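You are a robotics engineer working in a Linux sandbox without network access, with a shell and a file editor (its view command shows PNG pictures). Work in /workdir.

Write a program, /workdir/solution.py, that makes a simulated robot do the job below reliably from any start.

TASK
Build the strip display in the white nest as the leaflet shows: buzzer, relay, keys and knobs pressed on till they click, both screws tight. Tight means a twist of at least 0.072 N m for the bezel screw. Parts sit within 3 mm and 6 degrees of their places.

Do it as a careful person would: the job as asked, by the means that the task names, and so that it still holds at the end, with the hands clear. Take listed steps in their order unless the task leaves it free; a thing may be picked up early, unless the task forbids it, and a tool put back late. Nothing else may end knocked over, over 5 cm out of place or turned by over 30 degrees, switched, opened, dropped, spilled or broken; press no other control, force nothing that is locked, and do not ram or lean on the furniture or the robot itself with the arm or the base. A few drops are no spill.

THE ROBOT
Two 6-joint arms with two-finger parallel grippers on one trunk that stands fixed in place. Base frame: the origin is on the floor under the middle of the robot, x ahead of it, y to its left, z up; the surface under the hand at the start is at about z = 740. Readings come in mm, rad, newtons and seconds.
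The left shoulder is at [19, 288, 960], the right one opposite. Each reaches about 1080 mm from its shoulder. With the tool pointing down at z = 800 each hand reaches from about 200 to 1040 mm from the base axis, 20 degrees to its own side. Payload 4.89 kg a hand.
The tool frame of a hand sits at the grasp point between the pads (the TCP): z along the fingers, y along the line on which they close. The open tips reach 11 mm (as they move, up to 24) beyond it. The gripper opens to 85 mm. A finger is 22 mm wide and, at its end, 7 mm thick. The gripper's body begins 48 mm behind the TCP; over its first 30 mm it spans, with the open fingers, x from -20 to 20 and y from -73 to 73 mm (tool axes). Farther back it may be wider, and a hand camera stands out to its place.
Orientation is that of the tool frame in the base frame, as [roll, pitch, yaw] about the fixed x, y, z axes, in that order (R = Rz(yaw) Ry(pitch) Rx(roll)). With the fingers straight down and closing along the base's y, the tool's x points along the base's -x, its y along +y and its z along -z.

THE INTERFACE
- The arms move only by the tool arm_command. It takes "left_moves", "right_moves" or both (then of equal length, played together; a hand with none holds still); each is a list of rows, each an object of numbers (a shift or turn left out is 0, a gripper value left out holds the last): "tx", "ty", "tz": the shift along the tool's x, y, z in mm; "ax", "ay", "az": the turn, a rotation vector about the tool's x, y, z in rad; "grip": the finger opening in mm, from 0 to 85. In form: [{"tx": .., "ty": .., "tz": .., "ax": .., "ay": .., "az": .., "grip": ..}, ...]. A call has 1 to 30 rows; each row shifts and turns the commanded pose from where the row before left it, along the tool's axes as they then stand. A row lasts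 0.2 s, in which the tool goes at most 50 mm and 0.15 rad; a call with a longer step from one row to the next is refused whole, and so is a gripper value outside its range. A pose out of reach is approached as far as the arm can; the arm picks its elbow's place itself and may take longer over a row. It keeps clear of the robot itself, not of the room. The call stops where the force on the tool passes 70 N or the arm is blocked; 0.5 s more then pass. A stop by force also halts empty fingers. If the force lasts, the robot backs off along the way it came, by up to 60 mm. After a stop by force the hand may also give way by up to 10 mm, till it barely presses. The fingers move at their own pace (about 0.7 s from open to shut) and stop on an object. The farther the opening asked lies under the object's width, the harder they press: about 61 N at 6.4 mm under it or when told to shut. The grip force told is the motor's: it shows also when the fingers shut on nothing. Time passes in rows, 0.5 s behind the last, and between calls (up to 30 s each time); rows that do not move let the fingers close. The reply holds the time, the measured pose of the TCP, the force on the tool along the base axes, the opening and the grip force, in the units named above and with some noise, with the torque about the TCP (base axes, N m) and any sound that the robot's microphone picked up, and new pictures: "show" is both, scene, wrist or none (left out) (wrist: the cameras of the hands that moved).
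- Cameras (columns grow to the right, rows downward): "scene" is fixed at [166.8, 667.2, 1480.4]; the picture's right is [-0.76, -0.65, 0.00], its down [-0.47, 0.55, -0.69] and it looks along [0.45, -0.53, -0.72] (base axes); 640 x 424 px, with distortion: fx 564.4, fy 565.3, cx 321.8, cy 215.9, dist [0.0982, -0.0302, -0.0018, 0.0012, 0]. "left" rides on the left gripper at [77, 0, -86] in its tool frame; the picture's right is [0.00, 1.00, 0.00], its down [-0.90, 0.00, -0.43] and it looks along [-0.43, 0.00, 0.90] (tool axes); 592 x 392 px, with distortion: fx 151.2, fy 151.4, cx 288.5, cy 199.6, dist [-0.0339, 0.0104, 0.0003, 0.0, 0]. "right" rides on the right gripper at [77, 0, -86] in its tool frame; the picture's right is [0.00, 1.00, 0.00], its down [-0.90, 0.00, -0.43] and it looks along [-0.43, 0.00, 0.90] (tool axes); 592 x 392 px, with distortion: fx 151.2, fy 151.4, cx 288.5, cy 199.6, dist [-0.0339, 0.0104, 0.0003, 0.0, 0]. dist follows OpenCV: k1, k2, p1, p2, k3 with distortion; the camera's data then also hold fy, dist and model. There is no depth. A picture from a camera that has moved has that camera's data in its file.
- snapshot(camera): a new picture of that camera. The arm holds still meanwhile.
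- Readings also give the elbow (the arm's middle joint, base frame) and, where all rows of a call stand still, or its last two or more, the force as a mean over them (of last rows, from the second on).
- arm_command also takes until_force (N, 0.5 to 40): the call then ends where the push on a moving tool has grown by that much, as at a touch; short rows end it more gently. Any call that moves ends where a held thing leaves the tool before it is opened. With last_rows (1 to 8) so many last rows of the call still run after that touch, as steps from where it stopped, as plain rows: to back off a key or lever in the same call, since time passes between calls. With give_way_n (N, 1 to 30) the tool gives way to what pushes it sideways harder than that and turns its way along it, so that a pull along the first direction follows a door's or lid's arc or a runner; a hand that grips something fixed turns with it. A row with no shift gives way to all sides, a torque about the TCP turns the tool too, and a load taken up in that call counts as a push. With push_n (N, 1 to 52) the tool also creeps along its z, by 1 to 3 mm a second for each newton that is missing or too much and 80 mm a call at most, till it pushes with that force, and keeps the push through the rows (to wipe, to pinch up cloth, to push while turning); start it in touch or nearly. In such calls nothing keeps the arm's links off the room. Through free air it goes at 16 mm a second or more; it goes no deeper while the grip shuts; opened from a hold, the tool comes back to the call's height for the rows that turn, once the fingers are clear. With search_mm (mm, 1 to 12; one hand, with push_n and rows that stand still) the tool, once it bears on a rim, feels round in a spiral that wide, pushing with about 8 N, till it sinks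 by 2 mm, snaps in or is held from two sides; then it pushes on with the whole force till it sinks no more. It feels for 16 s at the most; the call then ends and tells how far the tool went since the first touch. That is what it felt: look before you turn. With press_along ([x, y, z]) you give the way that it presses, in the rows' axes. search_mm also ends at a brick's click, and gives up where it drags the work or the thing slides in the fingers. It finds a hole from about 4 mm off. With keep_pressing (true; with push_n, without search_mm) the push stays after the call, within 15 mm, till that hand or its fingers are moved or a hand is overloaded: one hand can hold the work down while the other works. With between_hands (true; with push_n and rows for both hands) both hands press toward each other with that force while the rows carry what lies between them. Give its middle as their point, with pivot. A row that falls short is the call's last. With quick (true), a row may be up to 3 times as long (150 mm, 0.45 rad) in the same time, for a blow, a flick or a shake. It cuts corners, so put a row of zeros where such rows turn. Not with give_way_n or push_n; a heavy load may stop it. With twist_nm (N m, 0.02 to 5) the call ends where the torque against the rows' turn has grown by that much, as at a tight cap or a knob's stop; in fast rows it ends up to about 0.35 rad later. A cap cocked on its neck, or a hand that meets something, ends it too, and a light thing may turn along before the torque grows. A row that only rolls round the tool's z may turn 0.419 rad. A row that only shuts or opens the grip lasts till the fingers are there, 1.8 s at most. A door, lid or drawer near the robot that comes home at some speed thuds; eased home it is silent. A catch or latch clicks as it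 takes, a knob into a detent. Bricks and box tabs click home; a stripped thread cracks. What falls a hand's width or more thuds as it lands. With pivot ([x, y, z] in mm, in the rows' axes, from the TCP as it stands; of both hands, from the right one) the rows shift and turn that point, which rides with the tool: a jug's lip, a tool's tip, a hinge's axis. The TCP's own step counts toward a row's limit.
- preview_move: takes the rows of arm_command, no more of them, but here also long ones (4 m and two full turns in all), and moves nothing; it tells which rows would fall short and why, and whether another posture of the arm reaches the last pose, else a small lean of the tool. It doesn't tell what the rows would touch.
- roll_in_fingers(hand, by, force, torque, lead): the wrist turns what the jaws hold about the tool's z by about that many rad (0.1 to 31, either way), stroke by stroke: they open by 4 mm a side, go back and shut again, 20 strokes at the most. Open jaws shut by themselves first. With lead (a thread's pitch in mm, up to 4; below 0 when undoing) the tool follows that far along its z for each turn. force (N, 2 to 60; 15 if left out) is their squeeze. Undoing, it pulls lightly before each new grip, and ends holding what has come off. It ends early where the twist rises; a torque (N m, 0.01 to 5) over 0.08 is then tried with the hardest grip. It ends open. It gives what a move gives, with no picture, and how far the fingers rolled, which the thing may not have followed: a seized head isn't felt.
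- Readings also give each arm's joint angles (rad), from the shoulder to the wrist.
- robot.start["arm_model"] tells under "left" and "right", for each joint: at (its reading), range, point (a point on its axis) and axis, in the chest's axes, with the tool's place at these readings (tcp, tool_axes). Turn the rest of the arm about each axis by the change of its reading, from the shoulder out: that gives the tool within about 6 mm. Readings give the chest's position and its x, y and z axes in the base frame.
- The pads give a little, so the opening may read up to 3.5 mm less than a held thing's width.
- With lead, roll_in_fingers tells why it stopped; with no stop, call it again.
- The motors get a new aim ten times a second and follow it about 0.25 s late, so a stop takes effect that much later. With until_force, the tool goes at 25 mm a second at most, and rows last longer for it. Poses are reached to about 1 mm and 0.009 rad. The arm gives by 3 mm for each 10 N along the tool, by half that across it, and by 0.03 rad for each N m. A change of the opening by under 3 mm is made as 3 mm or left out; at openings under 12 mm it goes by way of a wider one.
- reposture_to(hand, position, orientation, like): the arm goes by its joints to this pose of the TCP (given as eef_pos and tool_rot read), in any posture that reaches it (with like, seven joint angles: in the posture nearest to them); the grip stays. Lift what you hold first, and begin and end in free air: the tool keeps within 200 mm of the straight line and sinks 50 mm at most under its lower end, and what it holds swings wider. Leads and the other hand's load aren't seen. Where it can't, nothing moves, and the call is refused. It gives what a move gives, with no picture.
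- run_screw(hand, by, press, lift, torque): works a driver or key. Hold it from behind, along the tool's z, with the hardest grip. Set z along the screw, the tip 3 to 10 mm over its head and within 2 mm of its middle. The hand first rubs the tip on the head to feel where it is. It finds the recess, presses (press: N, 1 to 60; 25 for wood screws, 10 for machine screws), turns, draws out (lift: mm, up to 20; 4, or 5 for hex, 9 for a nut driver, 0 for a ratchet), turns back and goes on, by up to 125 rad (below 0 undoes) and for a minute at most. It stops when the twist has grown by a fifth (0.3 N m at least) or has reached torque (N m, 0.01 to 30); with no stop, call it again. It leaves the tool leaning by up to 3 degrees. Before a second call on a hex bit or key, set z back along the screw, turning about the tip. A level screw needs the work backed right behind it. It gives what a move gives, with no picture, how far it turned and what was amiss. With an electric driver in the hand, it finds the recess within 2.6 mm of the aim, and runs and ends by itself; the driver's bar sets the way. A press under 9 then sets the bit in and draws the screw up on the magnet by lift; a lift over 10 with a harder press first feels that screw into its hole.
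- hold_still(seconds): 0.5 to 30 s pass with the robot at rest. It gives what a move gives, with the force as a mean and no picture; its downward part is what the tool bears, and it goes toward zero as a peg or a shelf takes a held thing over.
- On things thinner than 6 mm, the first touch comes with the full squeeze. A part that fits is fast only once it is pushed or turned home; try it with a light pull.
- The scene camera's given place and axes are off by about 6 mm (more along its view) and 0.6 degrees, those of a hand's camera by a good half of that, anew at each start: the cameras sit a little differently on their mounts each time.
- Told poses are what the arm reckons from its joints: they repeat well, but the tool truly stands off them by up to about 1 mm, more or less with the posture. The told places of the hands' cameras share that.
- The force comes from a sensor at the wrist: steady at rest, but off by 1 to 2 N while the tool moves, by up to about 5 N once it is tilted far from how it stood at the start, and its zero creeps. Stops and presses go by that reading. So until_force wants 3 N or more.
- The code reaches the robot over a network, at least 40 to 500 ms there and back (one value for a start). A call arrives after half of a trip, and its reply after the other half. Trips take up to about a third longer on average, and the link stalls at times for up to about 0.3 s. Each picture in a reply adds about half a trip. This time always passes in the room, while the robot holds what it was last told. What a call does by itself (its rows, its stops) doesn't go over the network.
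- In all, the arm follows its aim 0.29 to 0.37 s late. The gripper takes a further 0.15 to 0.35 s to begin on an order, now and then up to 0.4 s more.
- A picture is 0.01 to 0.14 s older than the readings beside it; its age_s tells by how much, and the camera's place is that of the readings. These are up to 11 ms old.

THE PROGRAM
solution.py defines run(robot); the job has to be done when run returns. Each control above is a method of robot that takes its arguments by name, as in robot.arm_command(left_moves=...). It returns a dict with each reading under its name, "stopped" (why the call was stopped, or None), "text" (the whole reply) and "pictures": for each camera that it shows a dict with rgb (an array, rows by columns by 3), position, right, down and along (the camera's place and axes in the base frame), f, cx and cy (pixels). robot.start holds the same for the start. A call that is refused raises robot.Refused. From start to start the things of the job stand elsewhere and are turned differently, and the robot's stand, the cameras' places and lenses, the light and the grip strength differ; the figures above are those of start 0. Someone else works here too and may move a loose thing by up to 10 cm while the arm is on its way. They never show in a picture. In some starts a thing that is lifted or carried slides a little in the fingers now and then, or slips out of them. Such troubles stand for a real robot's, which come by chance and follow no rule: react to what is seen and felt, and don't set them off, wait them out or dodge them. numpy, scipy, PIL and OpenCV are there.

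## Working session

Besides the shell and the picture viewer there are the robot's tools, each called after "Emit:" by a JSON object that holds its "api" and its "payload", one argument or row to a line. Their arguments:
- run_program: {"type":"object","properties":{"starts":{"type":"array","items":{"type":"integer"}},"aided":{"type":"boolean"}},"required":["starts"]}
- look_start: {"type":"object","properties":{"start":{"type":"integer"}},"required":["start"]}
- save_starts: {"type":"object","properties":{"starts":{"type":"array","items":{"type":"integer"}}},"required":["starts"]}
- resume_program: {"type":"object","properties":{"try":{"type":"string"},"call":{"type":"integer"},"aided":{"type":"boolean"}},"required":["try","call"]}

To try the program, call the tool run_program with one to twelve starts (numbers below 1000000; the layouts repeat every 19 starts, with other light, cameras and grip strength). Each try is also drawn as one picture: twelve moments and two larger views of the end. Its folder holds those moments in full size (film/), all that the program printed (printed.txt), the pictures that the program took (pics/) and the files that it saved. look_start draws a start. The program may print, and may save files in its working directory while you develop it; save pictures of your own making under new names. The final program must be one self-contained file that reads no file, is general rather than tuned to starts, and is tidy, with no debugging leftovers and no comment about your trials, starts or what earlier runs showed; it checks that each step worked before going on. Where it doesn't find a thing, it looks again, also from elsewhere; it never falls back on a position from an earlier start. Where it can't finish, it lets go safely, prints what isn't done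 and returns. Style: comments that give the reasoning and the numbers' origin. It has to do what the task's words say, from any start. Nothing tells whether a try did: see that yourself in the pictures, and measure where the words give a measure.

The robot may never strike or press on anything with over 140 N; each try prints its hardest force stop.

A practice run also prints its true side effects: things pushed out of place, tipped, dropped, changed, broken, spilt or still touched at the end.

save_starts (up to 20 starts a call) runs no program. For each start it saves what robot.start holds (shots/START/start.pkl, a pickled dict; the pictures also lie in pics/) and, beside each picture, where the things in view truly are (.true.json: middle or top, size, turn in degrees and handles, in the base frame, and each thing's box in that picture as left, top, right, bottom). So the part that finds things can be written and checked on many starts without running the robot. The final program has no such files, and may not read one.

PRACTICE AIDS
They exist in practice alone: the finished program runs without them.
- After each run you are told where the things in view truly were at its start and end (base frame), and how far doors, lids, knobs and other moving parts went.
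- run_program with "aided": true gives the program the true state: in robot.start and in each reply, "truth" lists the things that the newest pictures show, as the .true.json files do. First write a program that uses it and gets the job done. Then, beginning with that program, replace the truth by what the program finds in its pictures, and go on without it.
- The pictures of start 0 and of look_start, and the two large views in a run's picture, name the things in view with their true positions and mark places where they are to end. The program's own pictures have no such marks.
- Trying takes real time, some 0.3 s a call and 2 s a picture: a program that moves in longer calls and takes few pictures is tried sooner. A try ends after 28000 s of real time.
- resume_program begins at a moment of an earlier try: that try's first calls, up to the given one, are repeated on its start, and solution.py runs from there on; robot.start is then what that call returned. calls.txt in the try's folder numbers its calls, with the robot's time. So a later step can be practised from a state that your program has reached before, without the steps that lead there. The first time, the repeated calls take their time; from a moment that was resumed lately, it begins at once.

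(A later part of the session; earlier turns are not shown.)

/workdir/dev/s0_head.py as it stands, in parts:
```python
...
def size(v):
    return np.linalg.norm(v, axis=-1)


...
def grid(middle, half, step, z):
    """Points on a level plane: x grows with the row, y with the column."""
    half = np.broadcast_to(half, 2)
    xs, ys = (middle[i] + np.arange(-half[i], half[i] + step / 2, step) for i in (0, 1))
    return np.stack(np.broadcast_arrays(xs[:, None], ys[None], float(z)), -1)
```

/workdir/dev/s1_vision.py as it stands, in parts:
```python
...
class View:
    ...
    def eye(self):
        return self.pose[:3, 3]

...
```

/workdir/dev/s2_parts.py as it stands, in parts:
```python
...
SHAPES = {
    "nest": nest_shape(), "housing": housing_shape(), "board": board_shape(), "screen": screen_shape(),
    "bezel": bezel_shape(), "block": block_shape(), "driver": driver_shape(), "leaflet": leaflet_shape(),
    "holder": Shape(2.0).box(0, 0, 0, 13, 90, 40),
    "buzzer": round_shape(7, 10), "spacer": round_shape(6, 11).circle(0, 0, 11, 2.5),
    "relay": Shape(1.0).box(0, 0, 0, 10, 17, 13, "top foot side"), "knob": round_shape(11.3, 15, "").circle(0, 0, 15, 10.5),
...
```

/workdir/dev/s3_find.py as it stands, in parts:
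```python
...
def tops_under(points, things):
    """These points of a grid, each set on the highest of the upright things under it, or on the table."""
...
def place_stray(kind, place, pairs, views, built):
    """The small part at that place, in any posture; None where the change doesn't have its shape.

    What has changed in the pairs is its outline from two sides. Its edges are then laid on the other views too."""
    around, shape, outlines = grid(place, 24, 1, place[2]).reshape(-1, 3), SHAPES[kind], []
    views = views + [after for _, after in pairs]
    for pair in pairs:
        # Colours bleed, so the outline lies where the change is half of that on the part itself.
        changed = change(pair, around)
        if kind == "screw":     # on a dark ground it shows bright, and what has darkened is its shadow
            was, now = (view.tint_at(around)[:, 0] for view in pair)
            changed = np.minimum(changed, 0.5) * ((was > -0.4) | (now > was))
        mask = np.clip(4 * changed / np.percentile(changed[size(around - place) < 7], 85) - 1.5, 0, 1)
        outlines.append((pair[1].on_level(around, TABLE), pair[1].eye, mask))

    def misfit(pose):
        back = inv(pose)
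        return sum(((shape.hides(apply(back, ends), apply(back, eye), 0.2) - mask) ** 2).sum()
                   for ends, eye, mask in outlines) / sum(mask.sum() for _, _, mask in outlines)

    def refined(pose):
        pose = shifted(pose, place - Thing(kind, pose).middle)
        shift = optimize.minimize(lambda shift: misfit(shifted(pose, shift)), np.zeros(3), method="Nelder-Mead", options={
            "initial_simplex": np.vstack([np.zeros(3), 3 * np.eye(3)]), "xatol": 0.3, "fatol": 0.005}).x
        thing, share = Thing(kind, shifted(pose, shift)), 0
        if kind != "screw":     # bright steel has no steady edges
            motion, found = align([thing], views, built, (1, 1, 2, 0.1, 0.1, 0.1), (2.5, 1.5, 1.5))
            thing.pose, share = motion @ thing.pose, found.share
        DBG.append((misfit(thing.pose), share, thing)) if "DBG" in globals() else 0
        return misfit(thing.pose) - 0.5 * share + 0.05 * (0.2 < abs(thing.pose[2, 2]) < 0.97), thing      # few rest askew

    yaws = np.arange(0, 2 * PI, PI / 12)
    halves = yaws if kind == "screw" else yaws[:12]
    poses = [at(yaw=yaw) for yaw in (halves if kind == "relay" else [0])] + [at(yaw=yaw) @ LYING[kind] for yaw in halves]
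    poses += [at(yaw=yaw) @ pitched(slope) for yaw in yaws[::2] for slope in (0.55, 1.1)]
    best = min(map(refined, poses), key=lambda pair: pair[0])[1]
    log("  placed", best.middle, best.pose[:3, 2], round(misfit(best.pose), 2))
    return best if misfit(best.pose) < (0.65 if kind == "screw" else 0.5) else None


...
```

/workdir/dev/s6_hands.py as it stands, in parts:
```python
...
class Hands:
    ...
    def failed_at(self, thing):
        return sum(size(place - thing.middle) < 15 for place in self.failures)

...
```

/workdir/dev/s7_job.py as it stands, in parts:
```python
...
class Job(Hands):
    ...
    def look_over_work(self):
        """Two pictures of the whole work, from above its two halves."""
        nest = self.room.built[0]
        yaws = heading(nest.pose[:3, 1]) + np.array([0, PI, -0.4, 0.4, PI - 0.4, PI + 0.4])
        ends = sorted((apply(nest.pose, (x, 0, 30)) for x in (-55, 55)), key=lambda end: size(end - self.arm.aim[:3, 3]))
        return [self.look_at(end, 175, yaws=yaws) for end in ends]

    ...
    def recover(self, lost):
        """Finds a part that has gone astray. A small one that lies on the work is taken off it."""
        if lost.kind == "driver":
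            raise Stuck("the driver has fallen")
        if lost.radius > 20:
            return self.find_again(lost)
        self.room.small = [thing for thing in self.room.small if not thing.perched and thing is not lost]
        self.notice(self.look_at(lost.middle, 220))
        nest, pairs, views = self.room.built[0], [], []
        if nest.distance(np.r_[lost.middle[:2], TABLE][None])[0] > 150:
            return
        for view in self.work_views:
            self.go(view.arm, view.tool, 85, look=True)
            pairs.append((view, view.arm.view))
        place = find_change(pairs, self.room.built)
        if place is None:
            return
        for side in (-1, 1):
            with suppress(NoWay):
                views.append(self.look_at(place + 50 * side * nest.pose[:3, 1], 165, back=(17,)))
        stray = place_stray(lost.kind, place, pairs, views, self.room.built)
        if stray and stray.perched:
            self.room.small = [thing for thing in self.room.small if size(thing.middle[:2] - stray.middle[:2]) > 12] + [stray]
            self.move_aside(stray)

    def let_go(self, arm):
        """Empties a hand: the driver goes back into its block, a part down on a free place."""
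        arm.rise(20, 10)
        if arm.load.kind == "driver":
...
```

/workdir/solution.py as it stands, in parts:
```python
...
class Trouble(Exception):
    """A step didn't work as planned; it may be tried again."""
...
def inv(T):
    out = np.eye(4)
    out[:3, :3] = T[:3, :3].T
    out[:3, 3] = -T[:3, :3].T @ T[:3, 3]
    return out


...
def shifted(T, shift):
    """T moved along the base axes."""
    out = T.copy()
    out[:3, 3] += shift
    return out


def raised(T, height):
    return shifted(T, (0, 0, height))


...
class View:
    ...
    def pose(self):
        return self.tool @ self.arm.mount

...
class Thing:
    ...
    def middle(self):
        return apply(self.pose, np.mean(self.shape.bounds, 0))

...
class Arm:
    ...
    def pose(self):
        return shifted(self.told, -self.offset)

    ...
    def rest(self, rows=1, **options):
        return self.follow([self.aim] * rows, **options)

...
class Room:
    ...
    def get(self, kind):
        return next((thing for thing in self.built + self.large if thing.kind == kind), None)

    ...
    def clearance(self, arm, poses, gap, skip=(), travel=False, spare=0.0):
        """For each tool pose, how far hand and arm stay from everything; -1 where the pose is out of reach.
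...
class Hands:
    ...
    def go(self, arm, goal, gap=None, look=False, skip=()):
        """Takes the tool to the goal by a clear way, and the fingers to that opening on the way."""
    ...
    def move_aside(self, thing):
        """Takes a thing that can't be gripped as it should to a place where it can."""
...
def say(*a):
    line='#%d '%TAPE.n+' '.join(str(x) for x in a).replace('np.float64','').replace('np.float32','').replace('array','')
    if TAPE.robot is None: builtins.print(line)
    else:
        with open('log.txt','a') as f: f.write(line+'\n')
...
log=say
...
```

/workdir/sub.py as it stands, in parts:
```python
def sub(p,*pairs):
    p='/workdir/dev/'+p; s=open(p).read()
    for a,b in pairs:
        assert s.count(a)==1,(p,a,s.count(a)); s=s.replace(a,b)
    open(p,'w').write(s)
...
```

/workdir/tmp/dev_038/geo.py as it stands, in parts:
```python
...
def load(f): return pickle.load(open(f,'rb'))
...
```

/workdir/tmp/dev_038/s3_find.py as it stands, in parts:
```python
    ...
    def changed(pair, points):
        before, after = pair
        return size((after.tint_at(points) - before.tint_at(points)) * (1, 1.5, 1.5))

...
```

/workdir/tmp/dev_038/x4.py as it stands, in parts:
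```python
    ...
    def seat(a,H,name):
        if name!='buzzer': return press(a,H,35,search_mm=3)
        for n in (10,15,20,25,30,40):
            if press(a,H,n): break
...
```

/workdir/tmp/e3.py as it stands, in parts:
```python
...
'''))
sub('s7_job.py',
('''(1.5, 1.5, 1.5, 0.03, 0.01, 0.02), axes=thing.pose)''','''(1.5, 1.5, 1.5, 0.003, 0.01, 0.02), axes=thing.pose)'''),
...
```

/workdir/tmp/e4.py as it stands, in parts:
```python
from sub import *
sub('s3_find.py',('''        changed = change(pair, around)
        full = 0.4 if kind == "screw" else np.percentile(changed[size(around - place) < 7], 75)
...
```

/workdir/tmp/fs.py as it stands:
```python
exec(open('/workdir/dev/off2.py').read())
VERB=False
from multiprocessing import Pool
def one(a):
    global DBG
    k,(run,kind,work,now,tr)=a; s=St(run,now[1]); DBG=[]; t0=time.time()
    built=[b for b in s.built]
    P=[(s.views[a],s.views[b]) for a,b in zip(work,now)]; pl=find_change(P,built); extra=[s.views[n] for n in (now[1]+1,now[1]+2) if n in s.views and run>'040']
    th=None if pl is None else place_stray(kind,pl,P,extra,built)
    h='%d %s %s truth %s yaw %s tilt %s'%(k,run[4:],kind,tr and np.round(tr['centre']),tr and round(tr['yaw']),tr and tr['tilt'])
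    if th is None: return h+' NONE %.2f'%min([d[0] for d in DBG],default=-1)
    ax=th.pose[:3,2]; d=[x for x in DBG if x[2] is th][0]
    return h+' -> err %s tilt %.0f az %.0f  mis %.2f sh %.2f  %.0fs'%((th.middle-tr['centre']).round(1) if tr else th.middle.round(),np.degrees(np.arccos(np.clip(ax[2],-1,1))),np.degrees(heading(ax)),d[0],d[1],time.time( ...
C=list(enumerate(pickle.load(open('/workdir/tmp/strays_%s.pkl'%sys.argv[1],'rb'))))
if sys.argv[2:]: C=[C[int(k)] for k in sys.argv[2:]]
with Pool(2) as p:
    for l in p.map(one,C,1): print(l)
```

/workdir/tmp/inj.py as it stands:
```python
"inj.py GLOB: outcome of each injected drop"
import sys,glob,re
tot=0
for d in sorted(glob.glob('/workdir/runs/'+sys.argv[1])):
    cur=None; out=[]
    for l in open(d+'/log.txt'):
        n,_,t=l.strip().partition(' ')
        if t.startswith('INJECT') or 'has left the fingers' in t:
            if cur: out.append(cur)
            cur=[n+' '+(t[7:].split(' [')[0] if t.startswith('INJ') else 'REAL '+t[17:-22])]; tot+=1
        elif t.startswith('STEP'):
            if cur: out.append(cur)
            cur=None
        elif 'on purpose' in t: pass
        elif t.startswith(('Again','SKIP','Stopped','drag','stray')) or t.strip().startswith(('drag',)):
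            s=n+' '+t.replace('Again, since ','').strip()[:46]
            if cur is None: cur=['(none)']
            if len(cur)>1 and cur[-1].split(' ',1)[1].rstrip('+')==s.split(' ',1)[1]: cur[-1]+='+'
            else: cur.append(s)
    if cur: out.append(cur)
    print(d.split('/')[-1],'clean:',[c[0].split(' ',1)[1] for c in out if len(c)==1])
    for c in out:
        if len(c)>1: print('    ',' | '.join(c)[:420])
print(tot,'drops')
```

View /workdir/tmp/o.png

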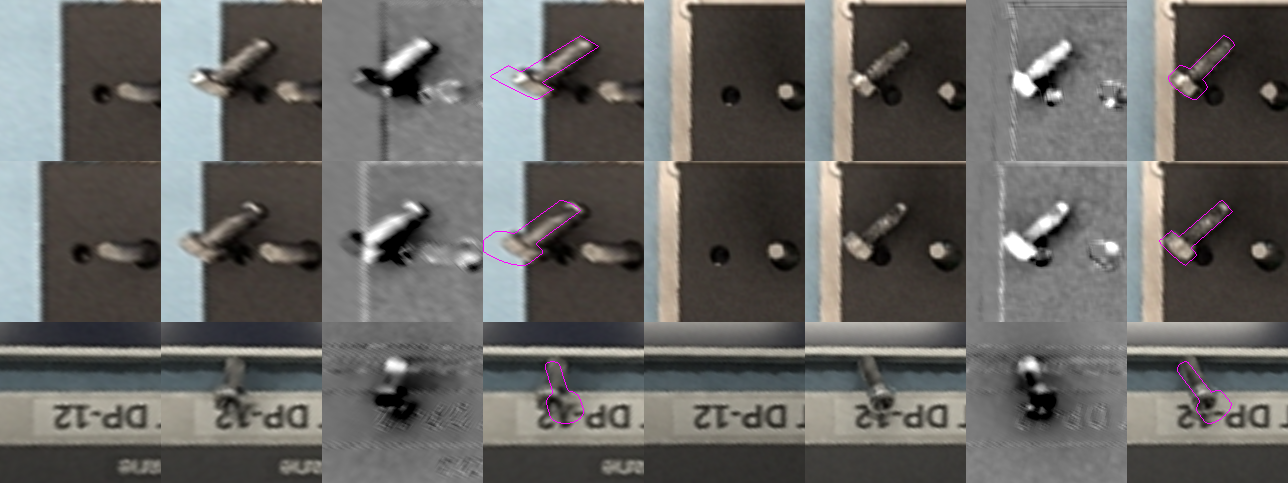

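```bash
cd /workdir && cat > tmp/e5.py <<'E'
from sub import *
sub('s3_find.py',('''    around, shape, outlines = grid(place, 24, 1, place[2]).reshape(-1, 3), SHAPES[kind], []
    views = views + [after for _, after in pairs]
''','''    steel = kind == "screw"     # it has no steady edges, so its height is taken from what it lies on
    if steel:
        place = tops_under(place[None, None], built)[0, 0] + (0, 0, 3.5)
    around, shape, outlines = grid(place, 24, 1, place[2]).reshape(-1, 3), SHAPES[kind], []
    views = views + [after for _, after in pairs]
'''),
('''        if kind == "screw":     # on a dark ground it shows bright, and what has darkened is its shadow
''','''        if steel:       # on a dark ground it shows bright, and what has darkened is its shadow
'''),
('''        mask = np.clip(4 * changed / np.percentile(changed[size(around - place) < 7], 85) - 1.5, 0, 1)
''','''        mask = np.clip(4 * changed / max(0.15, np.percentile(changed[size(around - place) < 7], 75)) - 1.5, 0, 1)
'''),
('''np.vstack([np.zeros(3), 3 * np.eye(3)]), "xatol": 0.3, "fatol": 0.005}''','''np.vstack([np.zeros(3), np.diag([3, 3, 3 * (not steel)])]), "xatol": 0.3, "fatol": 0.005}'''),
('''        if kind != "screw":     # bright steel has no steady edges
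''','''        if not steel:
'''),
('''for ends, eye, mask in outlines) / sum(mask.sum() for _, _, mask in outlines)''','''for ends, eye, mask in outlines) / sum(mask.sum() + 1 for _, _, mask in outlines)'''),
('''    halves = yaws if kind == "screw" else yaws[:12]''','''    halves = yaws if steel else yaws[:12]'''),
('''(0.65 if kind == "screw" else 0.5)''','''(0.85 if steel else 0.55)'''))
E
python3 tmp/e5.py; OMP_NUM_THREADS=1 python3 tmp/fs.py 039 2 3 7 8 15 16
```

```text
2 start0 screw truth [636. 111. 790.] yaw -78 tilt 37 NONE 0.85
3 start1 buzzer truth [500.  97. 757.] yaw -4 tilt 0 -> err [0.  0.7 0.5] tilt 95 az 42  mis 0.27 sh 0.70  2s
7 start1 screw truth [479. 181. 743.] yaw 176 tilt 81 -> err [-3.  -5.5 12.5] tilt 81 az 0  mis 0.66 sh 0.00  2s
8 start1 screw truth [484.  77. 753.] yaw -63 tilt 57 -> err [3.3 1.5 2.5] tilt 81 az 15  mis 0.52 sh 0.00  1s
15 start7 screw truth [ 526. -163.  788.] yaw -142 tilt 81 -> err [-0.  -1.8  0.7] tilt 81 az -45  mis 0.66 sh 0.00  2s
16 start7 screw truth [ 528. -160.  788.] yaw -138 tilt 81 -> err [-0.7 -2.   0.7] tilt 81 az -45  mis 0.75 sh 0.00  2s
```

```bash
cd /workdir && cat > tmp/e6.py <<'E'
from sub import *
sub('s7_job.py',('''        if stray and stray.perched:
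            self.room.small = [thing for thing in self.room.small if size(thing.middle[:2] - stray.middle[:2]) > 12] + [stray]
            self.move_aside(stray)
''','''        if stray and stray.perched:
            # At the nest's edge, it may show as on the table too: after a failed grip, that is tried in turn.
            twins = [thing for thing in self.room.small if thing.kind == stray.kind and size(thing.middle - stray.middle) < 22]
            if not (twins and self.failed_at(stray) % 2):
                self.room.small = [thing for thing in self.room.small if thing not in twins] + [stray]
                self.move_aside(stray)
'''))
E
python3 tmp/e6.py; cat > dev/xinj2.py <<'E'
# dev only: drops small parts over the work
import random
_w=open('/workdir/tmp/inj.txt').read().split()
INJ=dict(p=float(_w[0]),most=int(_w[1]),kinds=_w[2:],count={})
_lower=Job.lower_into
def _low(self,arm,seat,local):
    kind=seat.kind
    if kind.split()[-1] in INJ['kinds'] and INJ['count'].get(kind,0)<INJ['most'] and random.random()<INJ['p']:
        INJ['count'][kind]=INJ['count'].get(kind,0)+1; base=self.room.get(seat.base); nest=self.room.built[0]
        tool=raised(base.pose@local@inv(arm.hold),seat.entry+13); big=arm.load.radius>20
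        for _ in range(10):
            d=nest.pose[:3,:3]@np.array([random.uniform(-45,45),random.uniform(-35,35)*(1.5 if big else 1),0]); T=shifted(tool,d)
            h=next((h for h in range(0,60,5) if self.room.clearance(arm,raised(T,h)[None],arm.gap+8,travel=True)[0]>12),None)
            if h is not None: break
        self.go(arm,raised(T,h or 0)); lost=arm.load; arm.load=None; arm.rest(grip=arm.gap+8); arm.lost=lost; log('INJECT',lost.kind,lost.middle)
        raise Trouble('the %s was dropped on purpose'%kind)
    return _lower(self,arm,seat,local)
Job.lower_into=_low
_attempt=Job.attempt
def _att(self,step,*a):
    try: return _attempt(self,step,*a)
    except Stuck as e:
        if a and isinstance(a[0],Seat) and a[0].kind not in ('housing','board','bezel','screw'):
            print('SKIP',a[0].kind,e)
            for arm in self.arms: arm.lost=None
            self.work_views=self.look_over_work()
        else: raise
Job.attempt=_att
_print=print
def print(*a):
    if str(a[0]).startswith(('Again','A screw')): say(*a)
    else: _print(*a)
E
echo "0.7 2 buzzer relay key spacer screw knob board screen" > tmp/inj.txt; ./mk2.sh xinj2.py; python3 -m pyflakes solution.py 2>/dev/null | head; python3 -c "import solution"; cp -r dev tmp/dev_040
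```

```text
(no output)
```

Emit:
{"api": "run_program", "payload": {
  "starts": [9,10,11,12],
  "aided": true
}}

```text
start 9: the program crashed; ended at 4170 s after 1197 calls; force stops 0; side effects: none; picture: runs/040_start9/film.png
truly, at the start (base frame, mm): rear housing middle [706.0, 244.0, 755.0], turned -81.0 degrees; circuit board middle [586.0, 293.0, 757.0], turned -87.0 degrees; orange spacer middle [721.0, 10.0, 745.0], turned 118.0 degrees; orange spacer middle [429.0, 198.0, 745.0], turned 12.0 degrees; orange spacer middle [521.0, -65.0, 745.0], turned 80.0 degrees; orange spacer middle [437.0, -41.0, 745.0], turned 80.0 degrees; screen module middle [616.0, -489.0, 744.0], turned -139.0 degrees; front bezel middle [501.0, 152.0, 752.0], turned -84.0 degrees; round buzzer middle [518.0, -24.0, 745.0], turned 99.0 degrees; yellow relay middle [434.0, 6.0, 745.0], turned -76.0 degrees; red key cap middle [645.0, -346.0, 745.0], turned -141.0 degrees; blue key cap middle [483.0, -233.0, 745.0], turned 108.0 degrees; white key cap middle [525.0, -266.0, 745.0], turned -133.0 degrees; bezel screw middle [492.0, -108.0, 743.0], turned -128.0 degrees; bezel screw middle [659.0, -300.0, 743.0], turned 29.0 degrees; silver knob middle [447.0, -154.0, 747.0], turned -103.0 degrees
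truly, at the end (base frame, mm): rear housing middle [635.0, -94.0, 767.0], turned -90.0 degrees; circuit board middle [634.0, -100.0, 778.0], turned -90.0 degrees; orange spacer middle [620.0, -30.0, 768.0], turned 162.0 degrees; orange spacer middle [619.0, -132.0, 768.0], turned -28.0 degrees; orange spacer middle [650.0, -133.0, 768.0], turned 81.0 degrees; orange spacer middle [649.0, -30.0, 768.0], turned -10.0 degrees; screen module middle [515.0, -38.0, 744.0], turned -96.0 degrees; front bezel middle [501.0, 152.0, 752.0], turned -84.0 degrees; round buzzer middle [634.0, -48.0, 768.0], turned 128.0 degrees; yellow relay middle [634.0, -73.0, 768.0], turned 90.0 degrees; red key cap middle [646.0, -150.0, 777.0], turned -174.0 degrees; blue key cap middle [630.0, -131.0, 768.0], turned 0.0 degrees; white key cap middle [634.0, -167.0, 777.0], turned 176.0 degrees; bezel screw middle [492.0, -108.0, 743.0], turned -128.0 degrees; silver knob middle [447.0, -154.0, 747.0], turned -103.0 degrees; silver knob middle [539.0, -159.0, 747.0], turned -139.0 degrees
#623 SKIP blue key it went wrong twenty times
Traceback (most recent call last):
  File "solution.py", line 2402, in run
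    def run(robot): _run(Tape(robot,None))
                    ~~~~^^^^^^^^^^^^^^^^^^
  File "solution.py", line 2295, in run
    job.attempt(*steps[0][1:])
    ~~~~~~~~~~~^^^^^^^^^^^^^^^
  File "solution.py", line 2387, in _att
    try: return _attempt(self,step,*a)
                ~~~~~~~~^^^^^^^^^^^^^^
  File "solution.py", line 2281, in attempt
    return step(*arguments)
  File "solution.py", line 2117, in install
    self.put_on(seat)
    ~~~~~~~~~~~^^^^^^
  File "solution.py", line 2105, in put_on
    plan = self.fetch(seat.kind, [base.pose @ seat.pose @ turn for turn in turns_of(seat.kind)])
  File "solution.py", line 1831, in fetch
    thing = self.move_aside(thing)
  File "solution.py", line 1763, in move_aside
    goals = self.table_goals(thing, thing.upright)
  File "solution.py", line 1727, in table_goals
    goals = [at(*spot, TABLE, yaw) @ (np.eye(4) if upright else LYING[thing.kind])
                                                                ~~~~~^^^^^^^^^^^^
KeyError: 'screen'

start 10: the program ran to its end; ended at 3475 s after 1168 calls; force stops 0; side effects: none; picture: runs/040_start10/film.png
truly, at the start (base frame, mm): rear housing middle [640.0, 418.0, 755.0], turned -101.0 degrees; circuit board middle [550.0, 320.0, 757.0], turned -89.0 degrees; orange spacer middle [686.0, -21.0, 745.0], turned 131.0 degrees; orange spacer middle [697.0, -58.0, 745.0], turned 151.0 degrees; orange spacer middle [371.0, 204.0, 745.0], turned -159.0 degrees; orange spacer middle [661.0, 27.0, 745.0], turned 175.0 degrees; screen module middle [503.0, -430.0, 744.0], turned -28.0 degrees; front bezel middle [447.0, 194.0, 752.0], turned -93.0 degrees; round buzzer middle [400.0, -38.0, 745.0], turned -66.0 degrees; yellow relay middle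 [479.0, 13.0, 745.0], turned -164.0 degrees; red key cap middle [492.0, -172.0, 745.0], turned 1.0 degrees; blue key cap middle [594.0, -392.0, 745.0], turned 136.0 degrees; white key cap middle [351.0, 135.0, 745.0], turned 66.0 degrees; bezel screw middle [547.0, -223.0, 743.0], turned 80.0 degrees; bezel screw middle [515.0, -105.0, 743.0], turned -123.0 degrees; silver knob middle [451.0, -58.0, 747.0], turned -96.0 degrees
truly, at the end (base frame, mm): rear housing middle [585.0, 6.0, 767.0], turned -90.0 degrees; circuit board middle [585.0, 0.0, 778.0], turned -90.0 degrees; orange spacer middle [570.0, -32.0, 768.0], turned 136.0 degrees; orange spacer middle [569.0, 70.0, 768.0], turned 45.0 degrees; screen module middle [585.0, 19.0, 778.0], turned -90.0 degrees; front bezel middle [584.0, 0.0, 773.0], turned -90.0 degrees; red key cap middle [597.0, -50.0, 777.0], turned -37.0 degrees; blue key cap middle [573.0, -50.0, 777.0], turned -81.0 degrees; white key cap middle [585.0, -67.0, 777.0], turned -34.0 degrees; bezel screw middle [585.0, 112.0, 784.0], turned 113.0 degrees; bezel screw middle [585.0, 144.0, 762.0], turned -147.0 degrees; silver knob middle [451.0, -57.0, 747.0], turned -96.0 degrees; silver knob middle [469.0, -115.0, 747.0], turned -52.0 degrees
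#1167 Stopped, since it went wrong twenty times. Not done: the screw at 112, 0 mm from the strip's middle, and the 3 steps after it.

start 11: the program ran to its end; ended at 5035 s after 1553 calls; force stops 0; side effects: none; picture: runs/040_start11/film.png
truly, at the start (base frame, mm): rear housing middle [717.0, 374.0, 755.0], turned 86.0 degrees; circuit board middle [612.0, 366.0, 757.0], turned -74.0 degrees; orange spacer middle [456.0, -248.0, 745.0], turned -4.0 degrees; orange spacer middle [476.0, 50.0, 745.0], turned 16.0 degrees; orange spacer middle [736.0, 209.0, 745.0], turned -172.0 degrees; orange spacer middle [502.0, -60.0, 745.0], turned -79.0 degrees; screen module middle [531.0, -359.0, 744.0], turned 63.0 degrees; front bezel middle [475.0, 387.0, 752.0], turned 93.0 degrees; round buzzer middle [754.0, 84.0, 745.0], turned -83.0 degrees; yellow relay middle [760.0, 19.0, 745.0], turned 45.0 degrees; red key cap middle [526.0, -14.0, 745.0], turned -173.0 degrees; blue key cap middle [499.0, 194.0, 745.0], turned -149.0 degrees; white key cap middle [535.0, 132.0, 745.0], turned -49.0 degrees; bezel screw middle [522.0, 23.0, 743.0], turned -104.0 degrees; bezel screw middle [476.0, -136.0, 743.0], turned 178.0 degrees; silver knob middle [467.0, 109.0, 747.0], turned -8.0 degrees
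truly, at the end (base frame, mm): rear housing middle [635.0, 56.0, 767.0], turned -90.0 degrees; circuit board middle [636.0, 49.0, 778.0], turned -90.0 degrees; screen module middle [635.0, 68.0, 778.0], turned 90.0 degrees; front bezel middle [636.0, 50.0, 773.0], turned -90.0 degrees; red key cap middle [648.0, -1.0, 777.0], turned -29.0 degrees; blue key cap middle [624.0, -1.0, 777.0], turned 141.0 degrees; bezel screw middle [559.0, 188.0, 750.0], turned -106.0 degrees; bezel screw middle [644.0, 164.0, 788.0], turned 106.0 degrees; silver knob middle [467.0, 109.0, 747.0], turned -8.0 degrees; silver knob middle [491.0, 154.0, 747.0], turned 90.0 degrees
#1125 SKIP white key it went wrong twenty times
#1552 Stopped, since it went wrong twenty times. Not done: the screw at -112, 0 mm from the strip's middle, and the 4 steps after it.

start 12: the program crashed; ended at 6638 s after 1841 calls; force stops 0; side effects: none; picture: runs/040_start12/film.png
truly, at the start (base frame, mm): rear housing middle [652.0, 278.0, 755.0], turned -78.0 degrees; circuit board middle [550.0, 227.0, 757.0], turned -82.0 degrees; orange spacer middle [660.0, 77.0, 745.0], turned -3.0 degrees; orange spacer middle [471.0, -387.0, 745.0], turned -109.0 degrees; orange spacer middle [504.0, -178.0, 745.0], turned -163.0 degrees; orange spacer middle [505.0, -258.0, 745.0], turned 100.0 degrees; screen module middle [559.0, -270.0, 744.0], turned -81.0 degrees; front bezel middle [441.0, 318.0, 752.0], turned 91.0 degrees; round buzzer middle [686.0, 6.0, 745.0], turned -42.0 degrees; yellow relay middle [401.0, -156.0, 745.0], turned 52.0 degrees; red key cap middle [416.0, -212.0, 745.0], turned 27.0 degrees; blue key cap middle [477.0, -62.0, 745.0], turned 34.0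 degrees; white key cap middle [653.0, -148.0, 745.0], turned 63.0 degrees; bezel screw middle [455.0, 116.0, 743.0], turned -98.0 degrees; bezel screw middle [628.0, -314.0, 743.0], turned -16.0 degrees; silver knob middle [497.0, 14.0, 747.0], turned -73.0 degrees
truly, at the end (base frame, mm): rear housing middle [585.0, -44.0, 767.0], turned -90.0 degrees; circuit board middle [585.0, -51.0, 778.0], turned -90.0 degrees; screen module middle [586.0, -31.0, 778.0], turned -90.0 degrees; front bezel middle [586.0, -51.0, 773.0], turned -90.0 degrees; red key cap middle [597.0, -101.0, 777.0], turned -74.0 degrees; blue key cap middle [573.0, -101.0, 777.0], turned -161.0 degrees; white key cap middle [745.0, -151.0, 746.0], turned 7.0 degrees; bezel screw middle [585.0, -162.0, 784.0], turned -161.0 degrees; bezel screw middle [585.0, 62.0, 784.0], turned -140.0 degrees; silver knob middle [497.0, 14.0, 747.0], turned -73.0 degrees; silver knob middle [698.0, -56.0, 747.0], turned -18.0 degrees; electric cross screwdriver shaft middle [702.0, -320.0, 795.0], turned to 0.0 degrees (shut 0.0, open 360.0); way bar (green end pushed in: it drives in; red: o middle [698.0, -323.0, 848.0], slid to 5.0 (shut -5.0, open 5.0); electric cross screwdriver middle [702.0, -320.0, 899.0], turned -60.0 degrees; tool block middle [724.0, -357.0, 775.0], turned -60.0 degrees; leaflet middle [821.0, 71.0, 873.0], turned -91.0 degrees
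truly, parts that move: electric cross screwdriver shaft turns from 0 (shut) to 360 (open) degrees: 0 at the start, 0 to 0 on the way, 0 at the end; way bar (green end pushed in: it drives in; red: o slides from -5 (shut) to 5 (open) mm: 5 at the start, 5 to 5 on the way, 5 at the end
#1443 SKIP white key it went wrong twenty times
Traceback (most recent call last):
  File "solution.py", line 2402, in run
    def run(robot): _run(Tape(robot,None))
                    ~~~~^^^^^^^^^^^^^^^^^^
  File "solution.py", line 2295, in run
    job.attempt(*steps[0][1:])
    ~~~~~~~~~~~^^^^^^^^^^^^^^^
  File "solution.py", line 2387, in _att
    try: return _attempt(self,step,*a)
                ~~~~~~~~^^^^^^^^^^^^^^
  File "solution.py", line 2279, in attempt
    self.recover(arm.lost)
    ~~~~~~~~~~~~^^^^^^^^^^
  File "solution.py", line 2254, in recover
    self.move_aside(stray)
    ~~~~~~~~~~~~~~~^^^^^^^
  File "solution.py", line 1764, in move_aside
    then = plain_grips(thing)[0] if thing.upright else tilted_grip(thing.kind)
           ~~~~~~~~~~~^^^^^^^
  File "solution.py", line 1415, in plain_grips
    width, low, shifts = STANDING[thing.kind] if thing.upright else (width, 1.2, (0, -6, 6))
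                         ~~~~~~~~^^^^^^^^^^^^
KeyError: 'screw'
```

```bash
cd /workdir; python3 tmp/inj.py '040_*' | cut -c1-520
```

```text
040_start10 clean: ['buzzer', 'relay', 'red key', 'blue key', 'REAL blue key', 'spacer', 'screw', 'screw']
     #112 buzzer | #121 drag buzzer [567.71  99.96 771.87] [-1.  0.  0 | #122 the buzzer couldn't be gripped where it was.
     #144 REAL buzzer | #153 the fingers met something beside the buzzer.++ | #180 drag buzzer [584.65  74.73 778.04] [-0.87  0.5 | #181 the buzzer couldn't be gripped where it was.
     #194 REAL buzzer | #216 the fingers didn't shut on the buzzer.+
     #340 relay | #363 the relay doesn't go onto its seat.+
     #508 red key | #517 the fingers met something beside the red key.
     #743 white key | #751 the fingers met something beside the white key
     #785 white key | #796 the fingers met something beside the white key
     #943 spacer | #953 drag spacer [573.3   82.96 775.03] [-1.  0.  0 | #954 the spacer couldn't be gripped where it was. | #963 drag spacer [570.27  82.91 775.17] [-1.  0.  0 | #964 the spacer couldn't be gripped where it was.
     (none) | #1167 a place can't be looked at.+++++++++++++++++++ | #1167 Stopped, since it went wrong twenty times. Not
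040_start11 clean: ['relay', 'red key', 'REAL red key', 'spacer', 'spacer', 'REAL spacer', 'screw']
     (none) | #49 the board isn't where it was.
     #110 relay | #142 the relay doesn't go onto its seat.+
     (none) | #225 the fingers didn't shut on the red key. | #229 the fingers met something beside the red key.+ | #266 drag red key [506.73 -62.8  764.5 ] [0.87 0.5  | #267 the red key couldn't be gripped where it was. | #304 the fingers met something beside the red key.++ | #346 drag red key [502.29 -62.32 751.5 ] [ 0.97 -0. | #347 the red key couldn't be gripped where it was.
     #570 white key | #603 no white key is found on the table.++++++++++++++++++ | #1125 SKIP white key it went wrong twenty times
     #1371 screw | #1381 the fingers didn't shut on the screw.++ | #1410 drag screw [642.26 164.65 791.2 ] [0.26 0.97 0 | #1411 the screw couldn't be gripped where it was. | #1421 the fingers didn't shut on the screw.++ | #1450 drag screw [643.4  164.39 791.2 ] [0. 1. 0.] - | #1451 the screw couldn't be gripped where it was. | #1461 the fingers didn't shut on the screw.++ | #1491 drag screw [642.07 165.61 791.2 ] [-0.26  
040_start12 clean: ['board', 'red key', 'red key', 'blue key', 'blue key', 'screw']
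     #79 buzzer | #88 drag buzzer [594.45   4.04 775.26] [ 0.97 -0.2 | #89 the buzzer couldn't be gripped where it was. | #98 drag buzzer [600.15   0.22 775.04] [ 0.97 -0.2 | #99 the buzzer couldn't be gripped where it was. | #108 drag buzzer [599.99  -1.55 775.01] [1. 0. 0.]  | #109 the buzzer couldn't be gripped where it was. | #118 drag buzzer [599.36  -2.16 775.54] [1. 0. 0.]  | #119 the buzzer couldn't be gripped whe
     #177 relay | #186 drag relay [599.44 -40.33 781.57] [1. 0. 0.] - | #187 the relay couldn't be gripped where it was. | #196 drag relay [598.78 -39.36 779.63] [1. 0. 0.] - | #197 the relay couldn't be gripped where it was. | #206 drag relay [597.98 -38.43 781.42] [1. 0. 0.] - | #207 the relay couldn't be gripped where it was. | #216 drag relay [604.97 -36.38 781.59] [1. 0. 0.] - | #217 the relay couldn't be gripped whe
     #263 relay | #273 drag relay [599.75 -51.34 779.94] [1. 0. 0.] - | #274 the relay couldn't be gripped where it was. | #319 the relay doesn't go onto its seat.+++++++++
     (none) | #764 the white key couldn't be gripped where it was+++++++++++++++++++ | #1443 SKIP white key it went wrong twenty times
     #1466 spacer | #1475 drag spacer [581.44  21.52 774.75] [0.87 0.5   | #1476 the spacer couldn't be gripped where it was. | #1485 drag spacer [583.56  22.39 774.78] [0.97 0.26  | #1486 the spacer couldn't be gripped where it was. | #1495 drag spacer [588.56  24.1  774.51] [0.97 0.26  | #1496 the spacer couldn't be gripped where it was. | #1505 drag spacer [589.55  24.01 774.63] [0.97 0.26  | #1506 the spacer couldn't 
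     #1537 spacer | #1546 drag spacer [571.05  38.26 775.96] [-1.  0.  0 | #1547 the spacer couldn't be gripped where it was. | #1556 drag spacer [565.71  40.31 775.05] [-0.97 -0.2 | #1557 the spacer couldn't be gripped where it was. | #1566 drag spacer [565.21  38.33 774.85] [-0.97  0.2 | #1567 the spacer couldn't be gripped where it was. | #1576 drag spacer [569.04  41.63 775.  ] [-0.97 -0.2 | #1577 the spacer couldn't 
     #1750 screw | #1764 the screw isn't where it was.
     (none) | #1836 the screw doesn't sit as it should.
040_start9 clean: ['board', 'board', 'buzzer', 'relay', 'red key', 'red key', 'white key', 'spacer']
     #168 buzzer | #178 the fingers didn't shut on the buzzer.++ | #207 drag buzzer [649.97 -62.06 775.09] [ 0.97 -0.2 | #208 the buzzer couldn't be gripped where it was.
     #247 relay | #288 the relay doesn't go onto its seat.+
     #456 blue key | #464 the fingers met something beside the blue key.++ | #489 drag blue key [ 627.49 -132.58  773.8 ] [-1.   | #490 the blue key couldn't be gripped where it was. | #499 the fingers met something beside the blue key.++ | #524 drag blue key [ 626.7  -132.53  774.23] [-1.   | #525 the blue key couldn't be gripped where it was. | #534 the fingers met something beside the blue key.++ | #560 drag blue key [
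     #658 white key | #685 the fingers didn't shut on the white key. | #713 the white key couldn't be gripped where it was | #747 the fingers met something beside the white key | #811 drag white key [ 692.05 -101.99  764.5 ] [0.87 | #812 the white key couldn't be gripped where it was | #827 the fingers didn't shut on the white key.+ | #851 the fingers met something beside the white key
     #941 spacer | #949 the fingers met something beside the spacer.++ | #975 drag spacer [640.29 -32.33 775.11] [1. 0. 0.]  | #976 the spacer couldn't be gripped where it was. | #984 the fingers met something beside the spacer.++ | #1009 drag spacer [639.86 -32.11 774.83] [0.97 0.26  | #1010 the spacer couldn't be gripped where it was. | #1018 the fingers met something beside the spacer.++ | #1044 drag spacer [640.06 -31
     #1168 screen | #1171 the screen isn't where it was.+++++
52 drops
```

```bash
cd /workdir && python3 tmp/straycases.py '040_*' >/dev/null; OMP_NUM_THREADS=1 python3 tmp/fs.py 040 2>&1 | sed 's/truth //; s/  */ /g' | cut -c1-140
```

```text
0 start10 buzzer [602. 12. 770.] yaw -169 tilt 85 -> err [ 0.4 -0.1 0.6] tilt 95 az 100 mis 0.30 sh 0.89 2s
1 start10 buzzer [566. 98. 770.] yaw -114 tilt 155 -> err [ 1.7 2. -5.7] tilt 90 az 95 mis 0.30 sh 0.54 2s
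2 start10 buzzer None yaw None tilt None NONE 0.78
3 start10 buzzer [585. 75. 769.] yaw 129 tilt 90 -> err [-0.4 -0. 1.2] tilt 90 az 39 mis 0.17 sh 0.87 2s
4 start10 buzzer [574. 83. 769.] yaw -41 tilt 90 -> err [ 0.3 -0.5 1.3] tilt 91 az 49 mis 0.40 sh 0.90 2s
5 start10 buzzer [620. 272. 747.] yaw 129 tilt 85 NONE 0.76
6 start10 relay [483. 79. 745.] yaw -42 tilt 180 NONE -1.00
7 start10 relay [695. 89. 746.] yaw 6 tilt 90 NONE 0.78
8 start10 red key [651. -46. 746.] yaw -77 tilt 90 -> err [-1.5 -0. 1. ] tilt 79 az -167 mis 0.51 sh 0.74 2s
9 start10 red key [567. -87. 768.] yaw 180 tilt 90 -> err [0.2 0.2 0.4] tilt 86 az 87 mis 0.22 sh 0.89 2s
10 start10 blue key [472. -75. 746.] yaw 84 tilt 90 NONE 0.83
11 start10 blue key [545. -6. 764.] yaw -81 tilt 0 -> err [ 0.2 -0.2 -2. ] tilt 0 az 90 mis 0.21 sh 0.84 2s
12 start10 white key [568. -72. 768.] yaw -180 tilt 90 -> err [ 0.3 0.1 -0. ] tilt 85 az 90 mis 0.24 sh 0.88 2s
13 start10 white key [484. -66. 746.] yaw -163 tilt 90 NONE 0.82
14 start10 spacer [577. 81. 768.] yaw 81 tilt 90 -> err [0.5 0. 0.9] tilt 90 az 172 mis 0.20 sh 0.89 2s
15 start10 spacer [573. 83. 768.] yaw -75 tilt 90 -> err [ 0.3 -0. 0.5] tilt 85 az 14 mis 0.29 sh 0.92 2s
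16 start10 spacer [570. 83. 768.] yaw -86 tilt 90 -> err [ 0.3 -0.1 0.7] tilt 89 az 4 mis 0.32 sh 0.88 2s
17 start10 spacer [568. 82. 768.] yaw -90 tilt 90 -> err [-1. -0.2 0.7] tilt 92 az -2 mis 0.37 sh 0.90 2s
18 start10 screw [ 547. -223. 743.] yaw 80 tilt 81 NONE -1.00
19 start10 screw [585. 144. 762.] yaw -147 tilt 0 NONE -1.00
20 start11 relay [618. 51. 769.] yaw 88 tilt 90 -> err [-0.1 0.7 0.2] tilt 91 az 178 mis 0.14 sh 0.90 3s
21 start11 relay None yaw None tilt None NONE 0.77
22 start11 red key [498. -60. 745.] yaw -29 tilt 90 NONE -1.00
23 start11 red key [637. -27. 774.] yaw -75 tilt 0 -> err [ 0.4 -1. -1.6] tilt 5 az 120 mis 0.20 sh 0.71 2s
24 start11 red key [555. -1. 746.] yaw 126 tilt 90 NONE -1.00
25 start11 white key [644. -11. 769.] yaw 44 tilt 96 NONE 0.55
26 start11 spacer [696. 60. 745.] yaw -59 tilt 180 NONE 0.68
27 start11 spacer [537. -72. 745.] yaw -69 tilt 0 NONE 0.61
28 start11 spacer [542. 130. 746.] yaw -35 tilt 90 NONE 0.61
29 start11 screw [ 476. -136. 743.] yaw 178 tilt 81 NONE 0.84
30 start11 screw [643. 164. 788.] yaw 108 tilt 85 -> err [-1. 1. 0.7] tilt 81 az 30 mis 0.75 sh 0.00 2s
31 start11 screw [644. 164. 788.] yaw 107 tilt 86 -> err [-1. 1.7 0.7] tilt 81 az 30 mis 0.75 sh 0.00 2s
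32 start12 buzzer [595. 4. 768.] yaw -24 tilt 0 -> err [-0.5 0.1 -0.2] tilt 85 az 105 mis 0.16 sh 0.65 2s
33 start12 buzzer [601. 1. 768.] yaw -22 tilt 0 -> err [-1.2 -0.6 -0.7] tilt 97 az 152 mis 0.30 sh 0.70 2s
34 start12 buzzer [600. -2. 768.] yaw -22 tilt 0 -> err [-0.6 -0.2 -0. ] tilt 97 az 155 mis 0.27 sh 0.74 2s
35 start12 relay [600. -40. 771.] yaw -5 tilt 90 -> err [-0.6 -0.3 0.6] tilt 58 az -67 mis 0.27 sh 0.70 2s
36 start12 relay [598. -38. 771.] yaw 170 tilt 90 -> err [-0. -0.5 0.4] tilt 58 az -72 mis 0.24 sh 0.67 3s
37 start12 relay [606. -37. 773.] yaw -172 tilt 90 -> err [-1. 0.6 1.6] tilt 88 az 97 mis 0.26 sh 0.70 3s
38 start12 relay [605. -37. 772.] yaw -177 tilt 91 -> err [-0.1 0.4 0.6] tilt 91 az 93 mis 0.23 sh 0.94 2s
39 start12 relay [600. -49. 771.] yaw -10 tilt 90 -> err [-0.2 -2.3 1.9] tilt 90 az 6 mis 0.29 sh 0.75 2s
40 start12 relay [607. -49. 771.] yaw 0 tilt 157 -> err [-2.8 0. -0.8] tilt 29 az 179 mis 0.14 sh 0.71 3s
41 start12 relay None yaw None tilt None NONE 0.74
42 start12 red key [ 584. -129. 774.] yaw -145 tilt 0 -> err [-1. 0.1 -1.6] tilt 1 az 142 mis 0.19 sh 0.78 2s
43 start12 red key [586. -93. 774.] yaw -149 tilt 0 -> err [-1. -0.3 -1.1] tilt 1 az -143 mis 0.09 sh 0.78 2s
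44 start12 blue key [ 573. -117. 772.] yaw -134 tilt 68 -> err [-1.1 -0.1 -2.3] tilt 82 az -5 mis 0.25 sh 0.82 2s
45 start12 blue key [ 510. -164. 746.] yaw -99 tilt 90 NONE -1.00
46 start12 spacer [582. 21. 768.] yaw -130 tilt 0 -> err [-0.6 0.5 0.7] tilt 2 az 146 mis 0.19 sh 0.93 2s
47 start12 spacer [584. 22. 768.] yaw -130 tilt 0 -> err [-0.4 0.4 0.8] tilt 1 az 117 mis 0.16 sh 0.95 2s
48 start12 spacer [589. 24. 768.] yaw -130 tilt 0 -> err [-0.4 0.1 0.5] tilt 1 az 91 mis 0.15 sh 0.95 2s
49 start12 spacer [590. 24. 768.] yaw -130 tilt 0 -> err [-0.5 -0. 0.6] tilt 2 az 95 mis 0.17 sh 0.95 2s
50 start12 spacer [589. 29. 768.] yaw -128 tilt 0 -> err [-0.3 0.4 0.5] tilt 0 az 120 mis 0.15 sh 0.96 2s
51 start12 spacer [571. 38. 769.] yaw -8 tilt 90 -> err [0. 0.3 0.5] tilt 90 az 82 mis 0.19 sh 0.87 2s
52 start12 spacer [567. 40. 768.] yaw 173 tilt 90 -> err [-1.3 0.3 0.6] tilt 91 az 85 mis 0.24 sh 0.92 2s
53 start12 spacer [570. 41. 768.] yaw -177 tilt 90 -> err [-1. 0.6 0.5] tilt 92 az 93 mis 0.17 sh 0.87 2s
54 start12 spacer [567. 37. 768.] yaw 0 tilt 90 -> err [-1.8 -0.1 0.4] tilt 91 az 92 mis 0.34 sh 0.88 2s
55 start12 spacer [572. 47. 768.] yaw 177 tilt 90 -> err [-0.3 -0.1 0.7] tilt 92 az 88 mis 0.11 sh 0.87 2s
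56 start12 spacer [573. 45. 768.] yaw 177 tilt 90 -> err [-0.1 -0.1 0.7] tilt 89 az 86 mis 0.14 sh 0.88 2s
57 start12 spacer [567. 46. 769.] yaw 179 tilt 90 -> err [-1. 0.4 -0.2] tilt 90 az 92 mis 0.20 sh 0.86 2s
58 start12 screw [ 628. -314. 743.] yaw -16 tilt 81 NONE -1.00
59 start12 screw [481. -52. 743.] yaw 3 tilt 81 NONE -1.00
60 start12 screw [ 585. -162. 784.] yaw -161 tilt 0 -> err [-1. -2.4 4.7] tilt 32 az 90 mis 0.60 sh 0.00 2s
61 start9 buzzer [631. -37. 769.] yaw -52 tilt 90 -> err [-0.4 -0.1 0.9] tilt 88 az 39 mis 0.14 sh 0.89 2s
62 start9 buzzer [651. -63. 769.] yaw -147 tilt 16 -> err [ 0.5 0.6 -0.3] tilt 86 az 98 mis 0.35 sh 0.78 2s
63 start9 buzzer [717. -45. 745.] yaw -157 tilt 0 NONE 0.86
64 start9 relay [ 721. -101. 745.] yaw -161 tilt 0 NONE -1.00
65 start9 relay [545. -49. 745.] yaw -62 tilt 180 NONE -1.00
66 start9 red key [ 651. -177. 768.] yaw 161 tilt 90 -> err [-0.5 -0.4 0.3] tilt 91 az 71 mis 0.13 sh 0.89 2s
67 start9 red key [ 669. -117. 764.] yaw 125 tilt 0 -> err [-0.5 -0.3 -2.6] tilt 1 az 7 mis 0.26 sh 0.83 2s
68 start9 blue key [ 628. -133. 768.] yaw 172 tilt 90 -> err [-0.7 0.3 0.2] tilt 90 az 81 mis 0.13 sh 0.83 2s
69 start9 white key [ 677. -102. 758.] yaw -95 tilt 90 -> err [-50.2 -30.9 8. ] tilt 87 az 83 mis 0.18 sh 0.71 2s
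70 start9 white key [ 682. -102. 757.] yaw -94 tilt 90 -> err [-54.9 -31.1 9.9] tilt 91 az 81 mis 0.18 sh 0.89 2s
71 start9 white key [ 495. -303. 746.] yaw -81 tilt 90 -> err [131.8 169.8 21.1] tilt 96 az 81 mis 0.20 sh 0.74 2s
72 start9 spacer [641. -33. 768.] yaw 110 tilt 180 -> err [-0.7 0.6 1.2] tilt 1 az 19 mis 0.15 sh 0.95 2s
73 start9 spacer [640. -32. 768.] yaw 110 tilt 180 -> err [ 0.1 -0.2 0.9] tilt 1 az 49 mis 0.15 sh 0.94 2s
74 start9 spacer [642. -31. 768.] yaw 110 tilt 180 -> err [-0. -0.3 0.8] tilt 1 az 51 mis 0.15 sh 0.95 2s
75 start9 spacer [640. -31. 768.] yaw 110 tilt 180 -> err [ 0.1 -0.3 1.4] tilt 1 az 81 mis 0.16 sh 0.92 2s
76 start9 spacer [725. 11. 745.] yaw 118 tilt 0 NONE 0.70
```

```bash
cd /workdir && ./lg 040_start12 740 800 170 | grep -v "see \[\]" | head -50
```

```text
#763 find white key (([ 730.54, -157.99, 745.5 ]), ([ 1. , 0.05, -0. ])) 0.69
#764 bore -0.0 126.34881861714337 True
#764 plan white key None
#764 plan white key None
#764 Again, since the white key couldn't be gripped where it was.
#766 find white key (([ 729.83, -157.29, 745.5 ]), ([ 1. , 0.04, -0. ])) 0.6
#766 plan white key None
#766 Again, since the white key couldn't be gripped where it was.
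```

```bash
cd /workdir && ./lg 040_start10 1150 1168 200 | head -24; echo; ./lg 040_start12 1826 1841 200 | grep -v " see"
```

```text
#1150 gap 8.8 9.0 [2.7 1.3 0. ]
#1152 work [-0.94 0.92 0.71] 0.2 0.87 165
#1154 at [0.05 0.38 5.42] [1.6 0.7 0. ]
#1156 at [-0.26 -1.42 5.32] [1.5 1. 0. ]
#1158 at [ 1.21 0.38 -0.4 ] [ 2.3 0.6 -0.5]
#1163 work [-0.9 -0.27 0.97] 2.6 0.99 465
#1163 inspect screw [ 0.77 -0.27 -0.55] [-0.19 1.1 0.01] 0.89 84
#1163 check 0.98
#1163 STEP the screw at 112, 0 mm from the strip's middle 3442.2
#1164 find screw (([ 731.62, -168.95, 741.88]), ([-0.4 , -0.9 , 0.16])) 0.36
#1165 find screw (([ 739.25, -128.79, 741.88]), ([-0.39, -0.91, 0.16])) 0.41
#1166 find screw (([ 701.37, -251.65, 741.88]), ([0.28, 0.95, 0.16])) 0.38
#1167 Again, since a place can't be looked at.
#1167 Again, since a place can't be looked at.
#1167 Again, since a place can't be looked at.
#1167 Again, since a place can't be looked at.
#1167 Again, since a place can't be looked at.
#1167 Again, since a place can't be looked at.
#1167 Again, since a place can't be looked at.
#1167 Again, since a place can't be looked at.
#1167 Again, since a place can't be looked at.
#1167 Again, since a place can't be looked at.
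#1167 Again, since a place can't be looked at.
#1167 Again, since a place can't be looked at.

#1827 gap 9.0 9.0 [3.1 1.5 3.6]
#1829 work [ 0.63 1.65 -1.04] -0.6 0.89 158
#1831 at [-0.02 -0.23 0.65] [2.3 0.3 3.4]
#1836 work [ 0.86 0.08 -1.33] 9.1 0.59 477
#1836 inspect screw [1.05 1.13 1.09] [0.56 0.36 0.61] 0.42 62
#1836 Again, since the screw doesn't sit as it should.
#1839 stray [ 583.94 -159.86 794.25] 0.24409880358049973
#1841 placed [ 584.08 -164.61 788.75] [0. 0.52 0.85] 0.6
```

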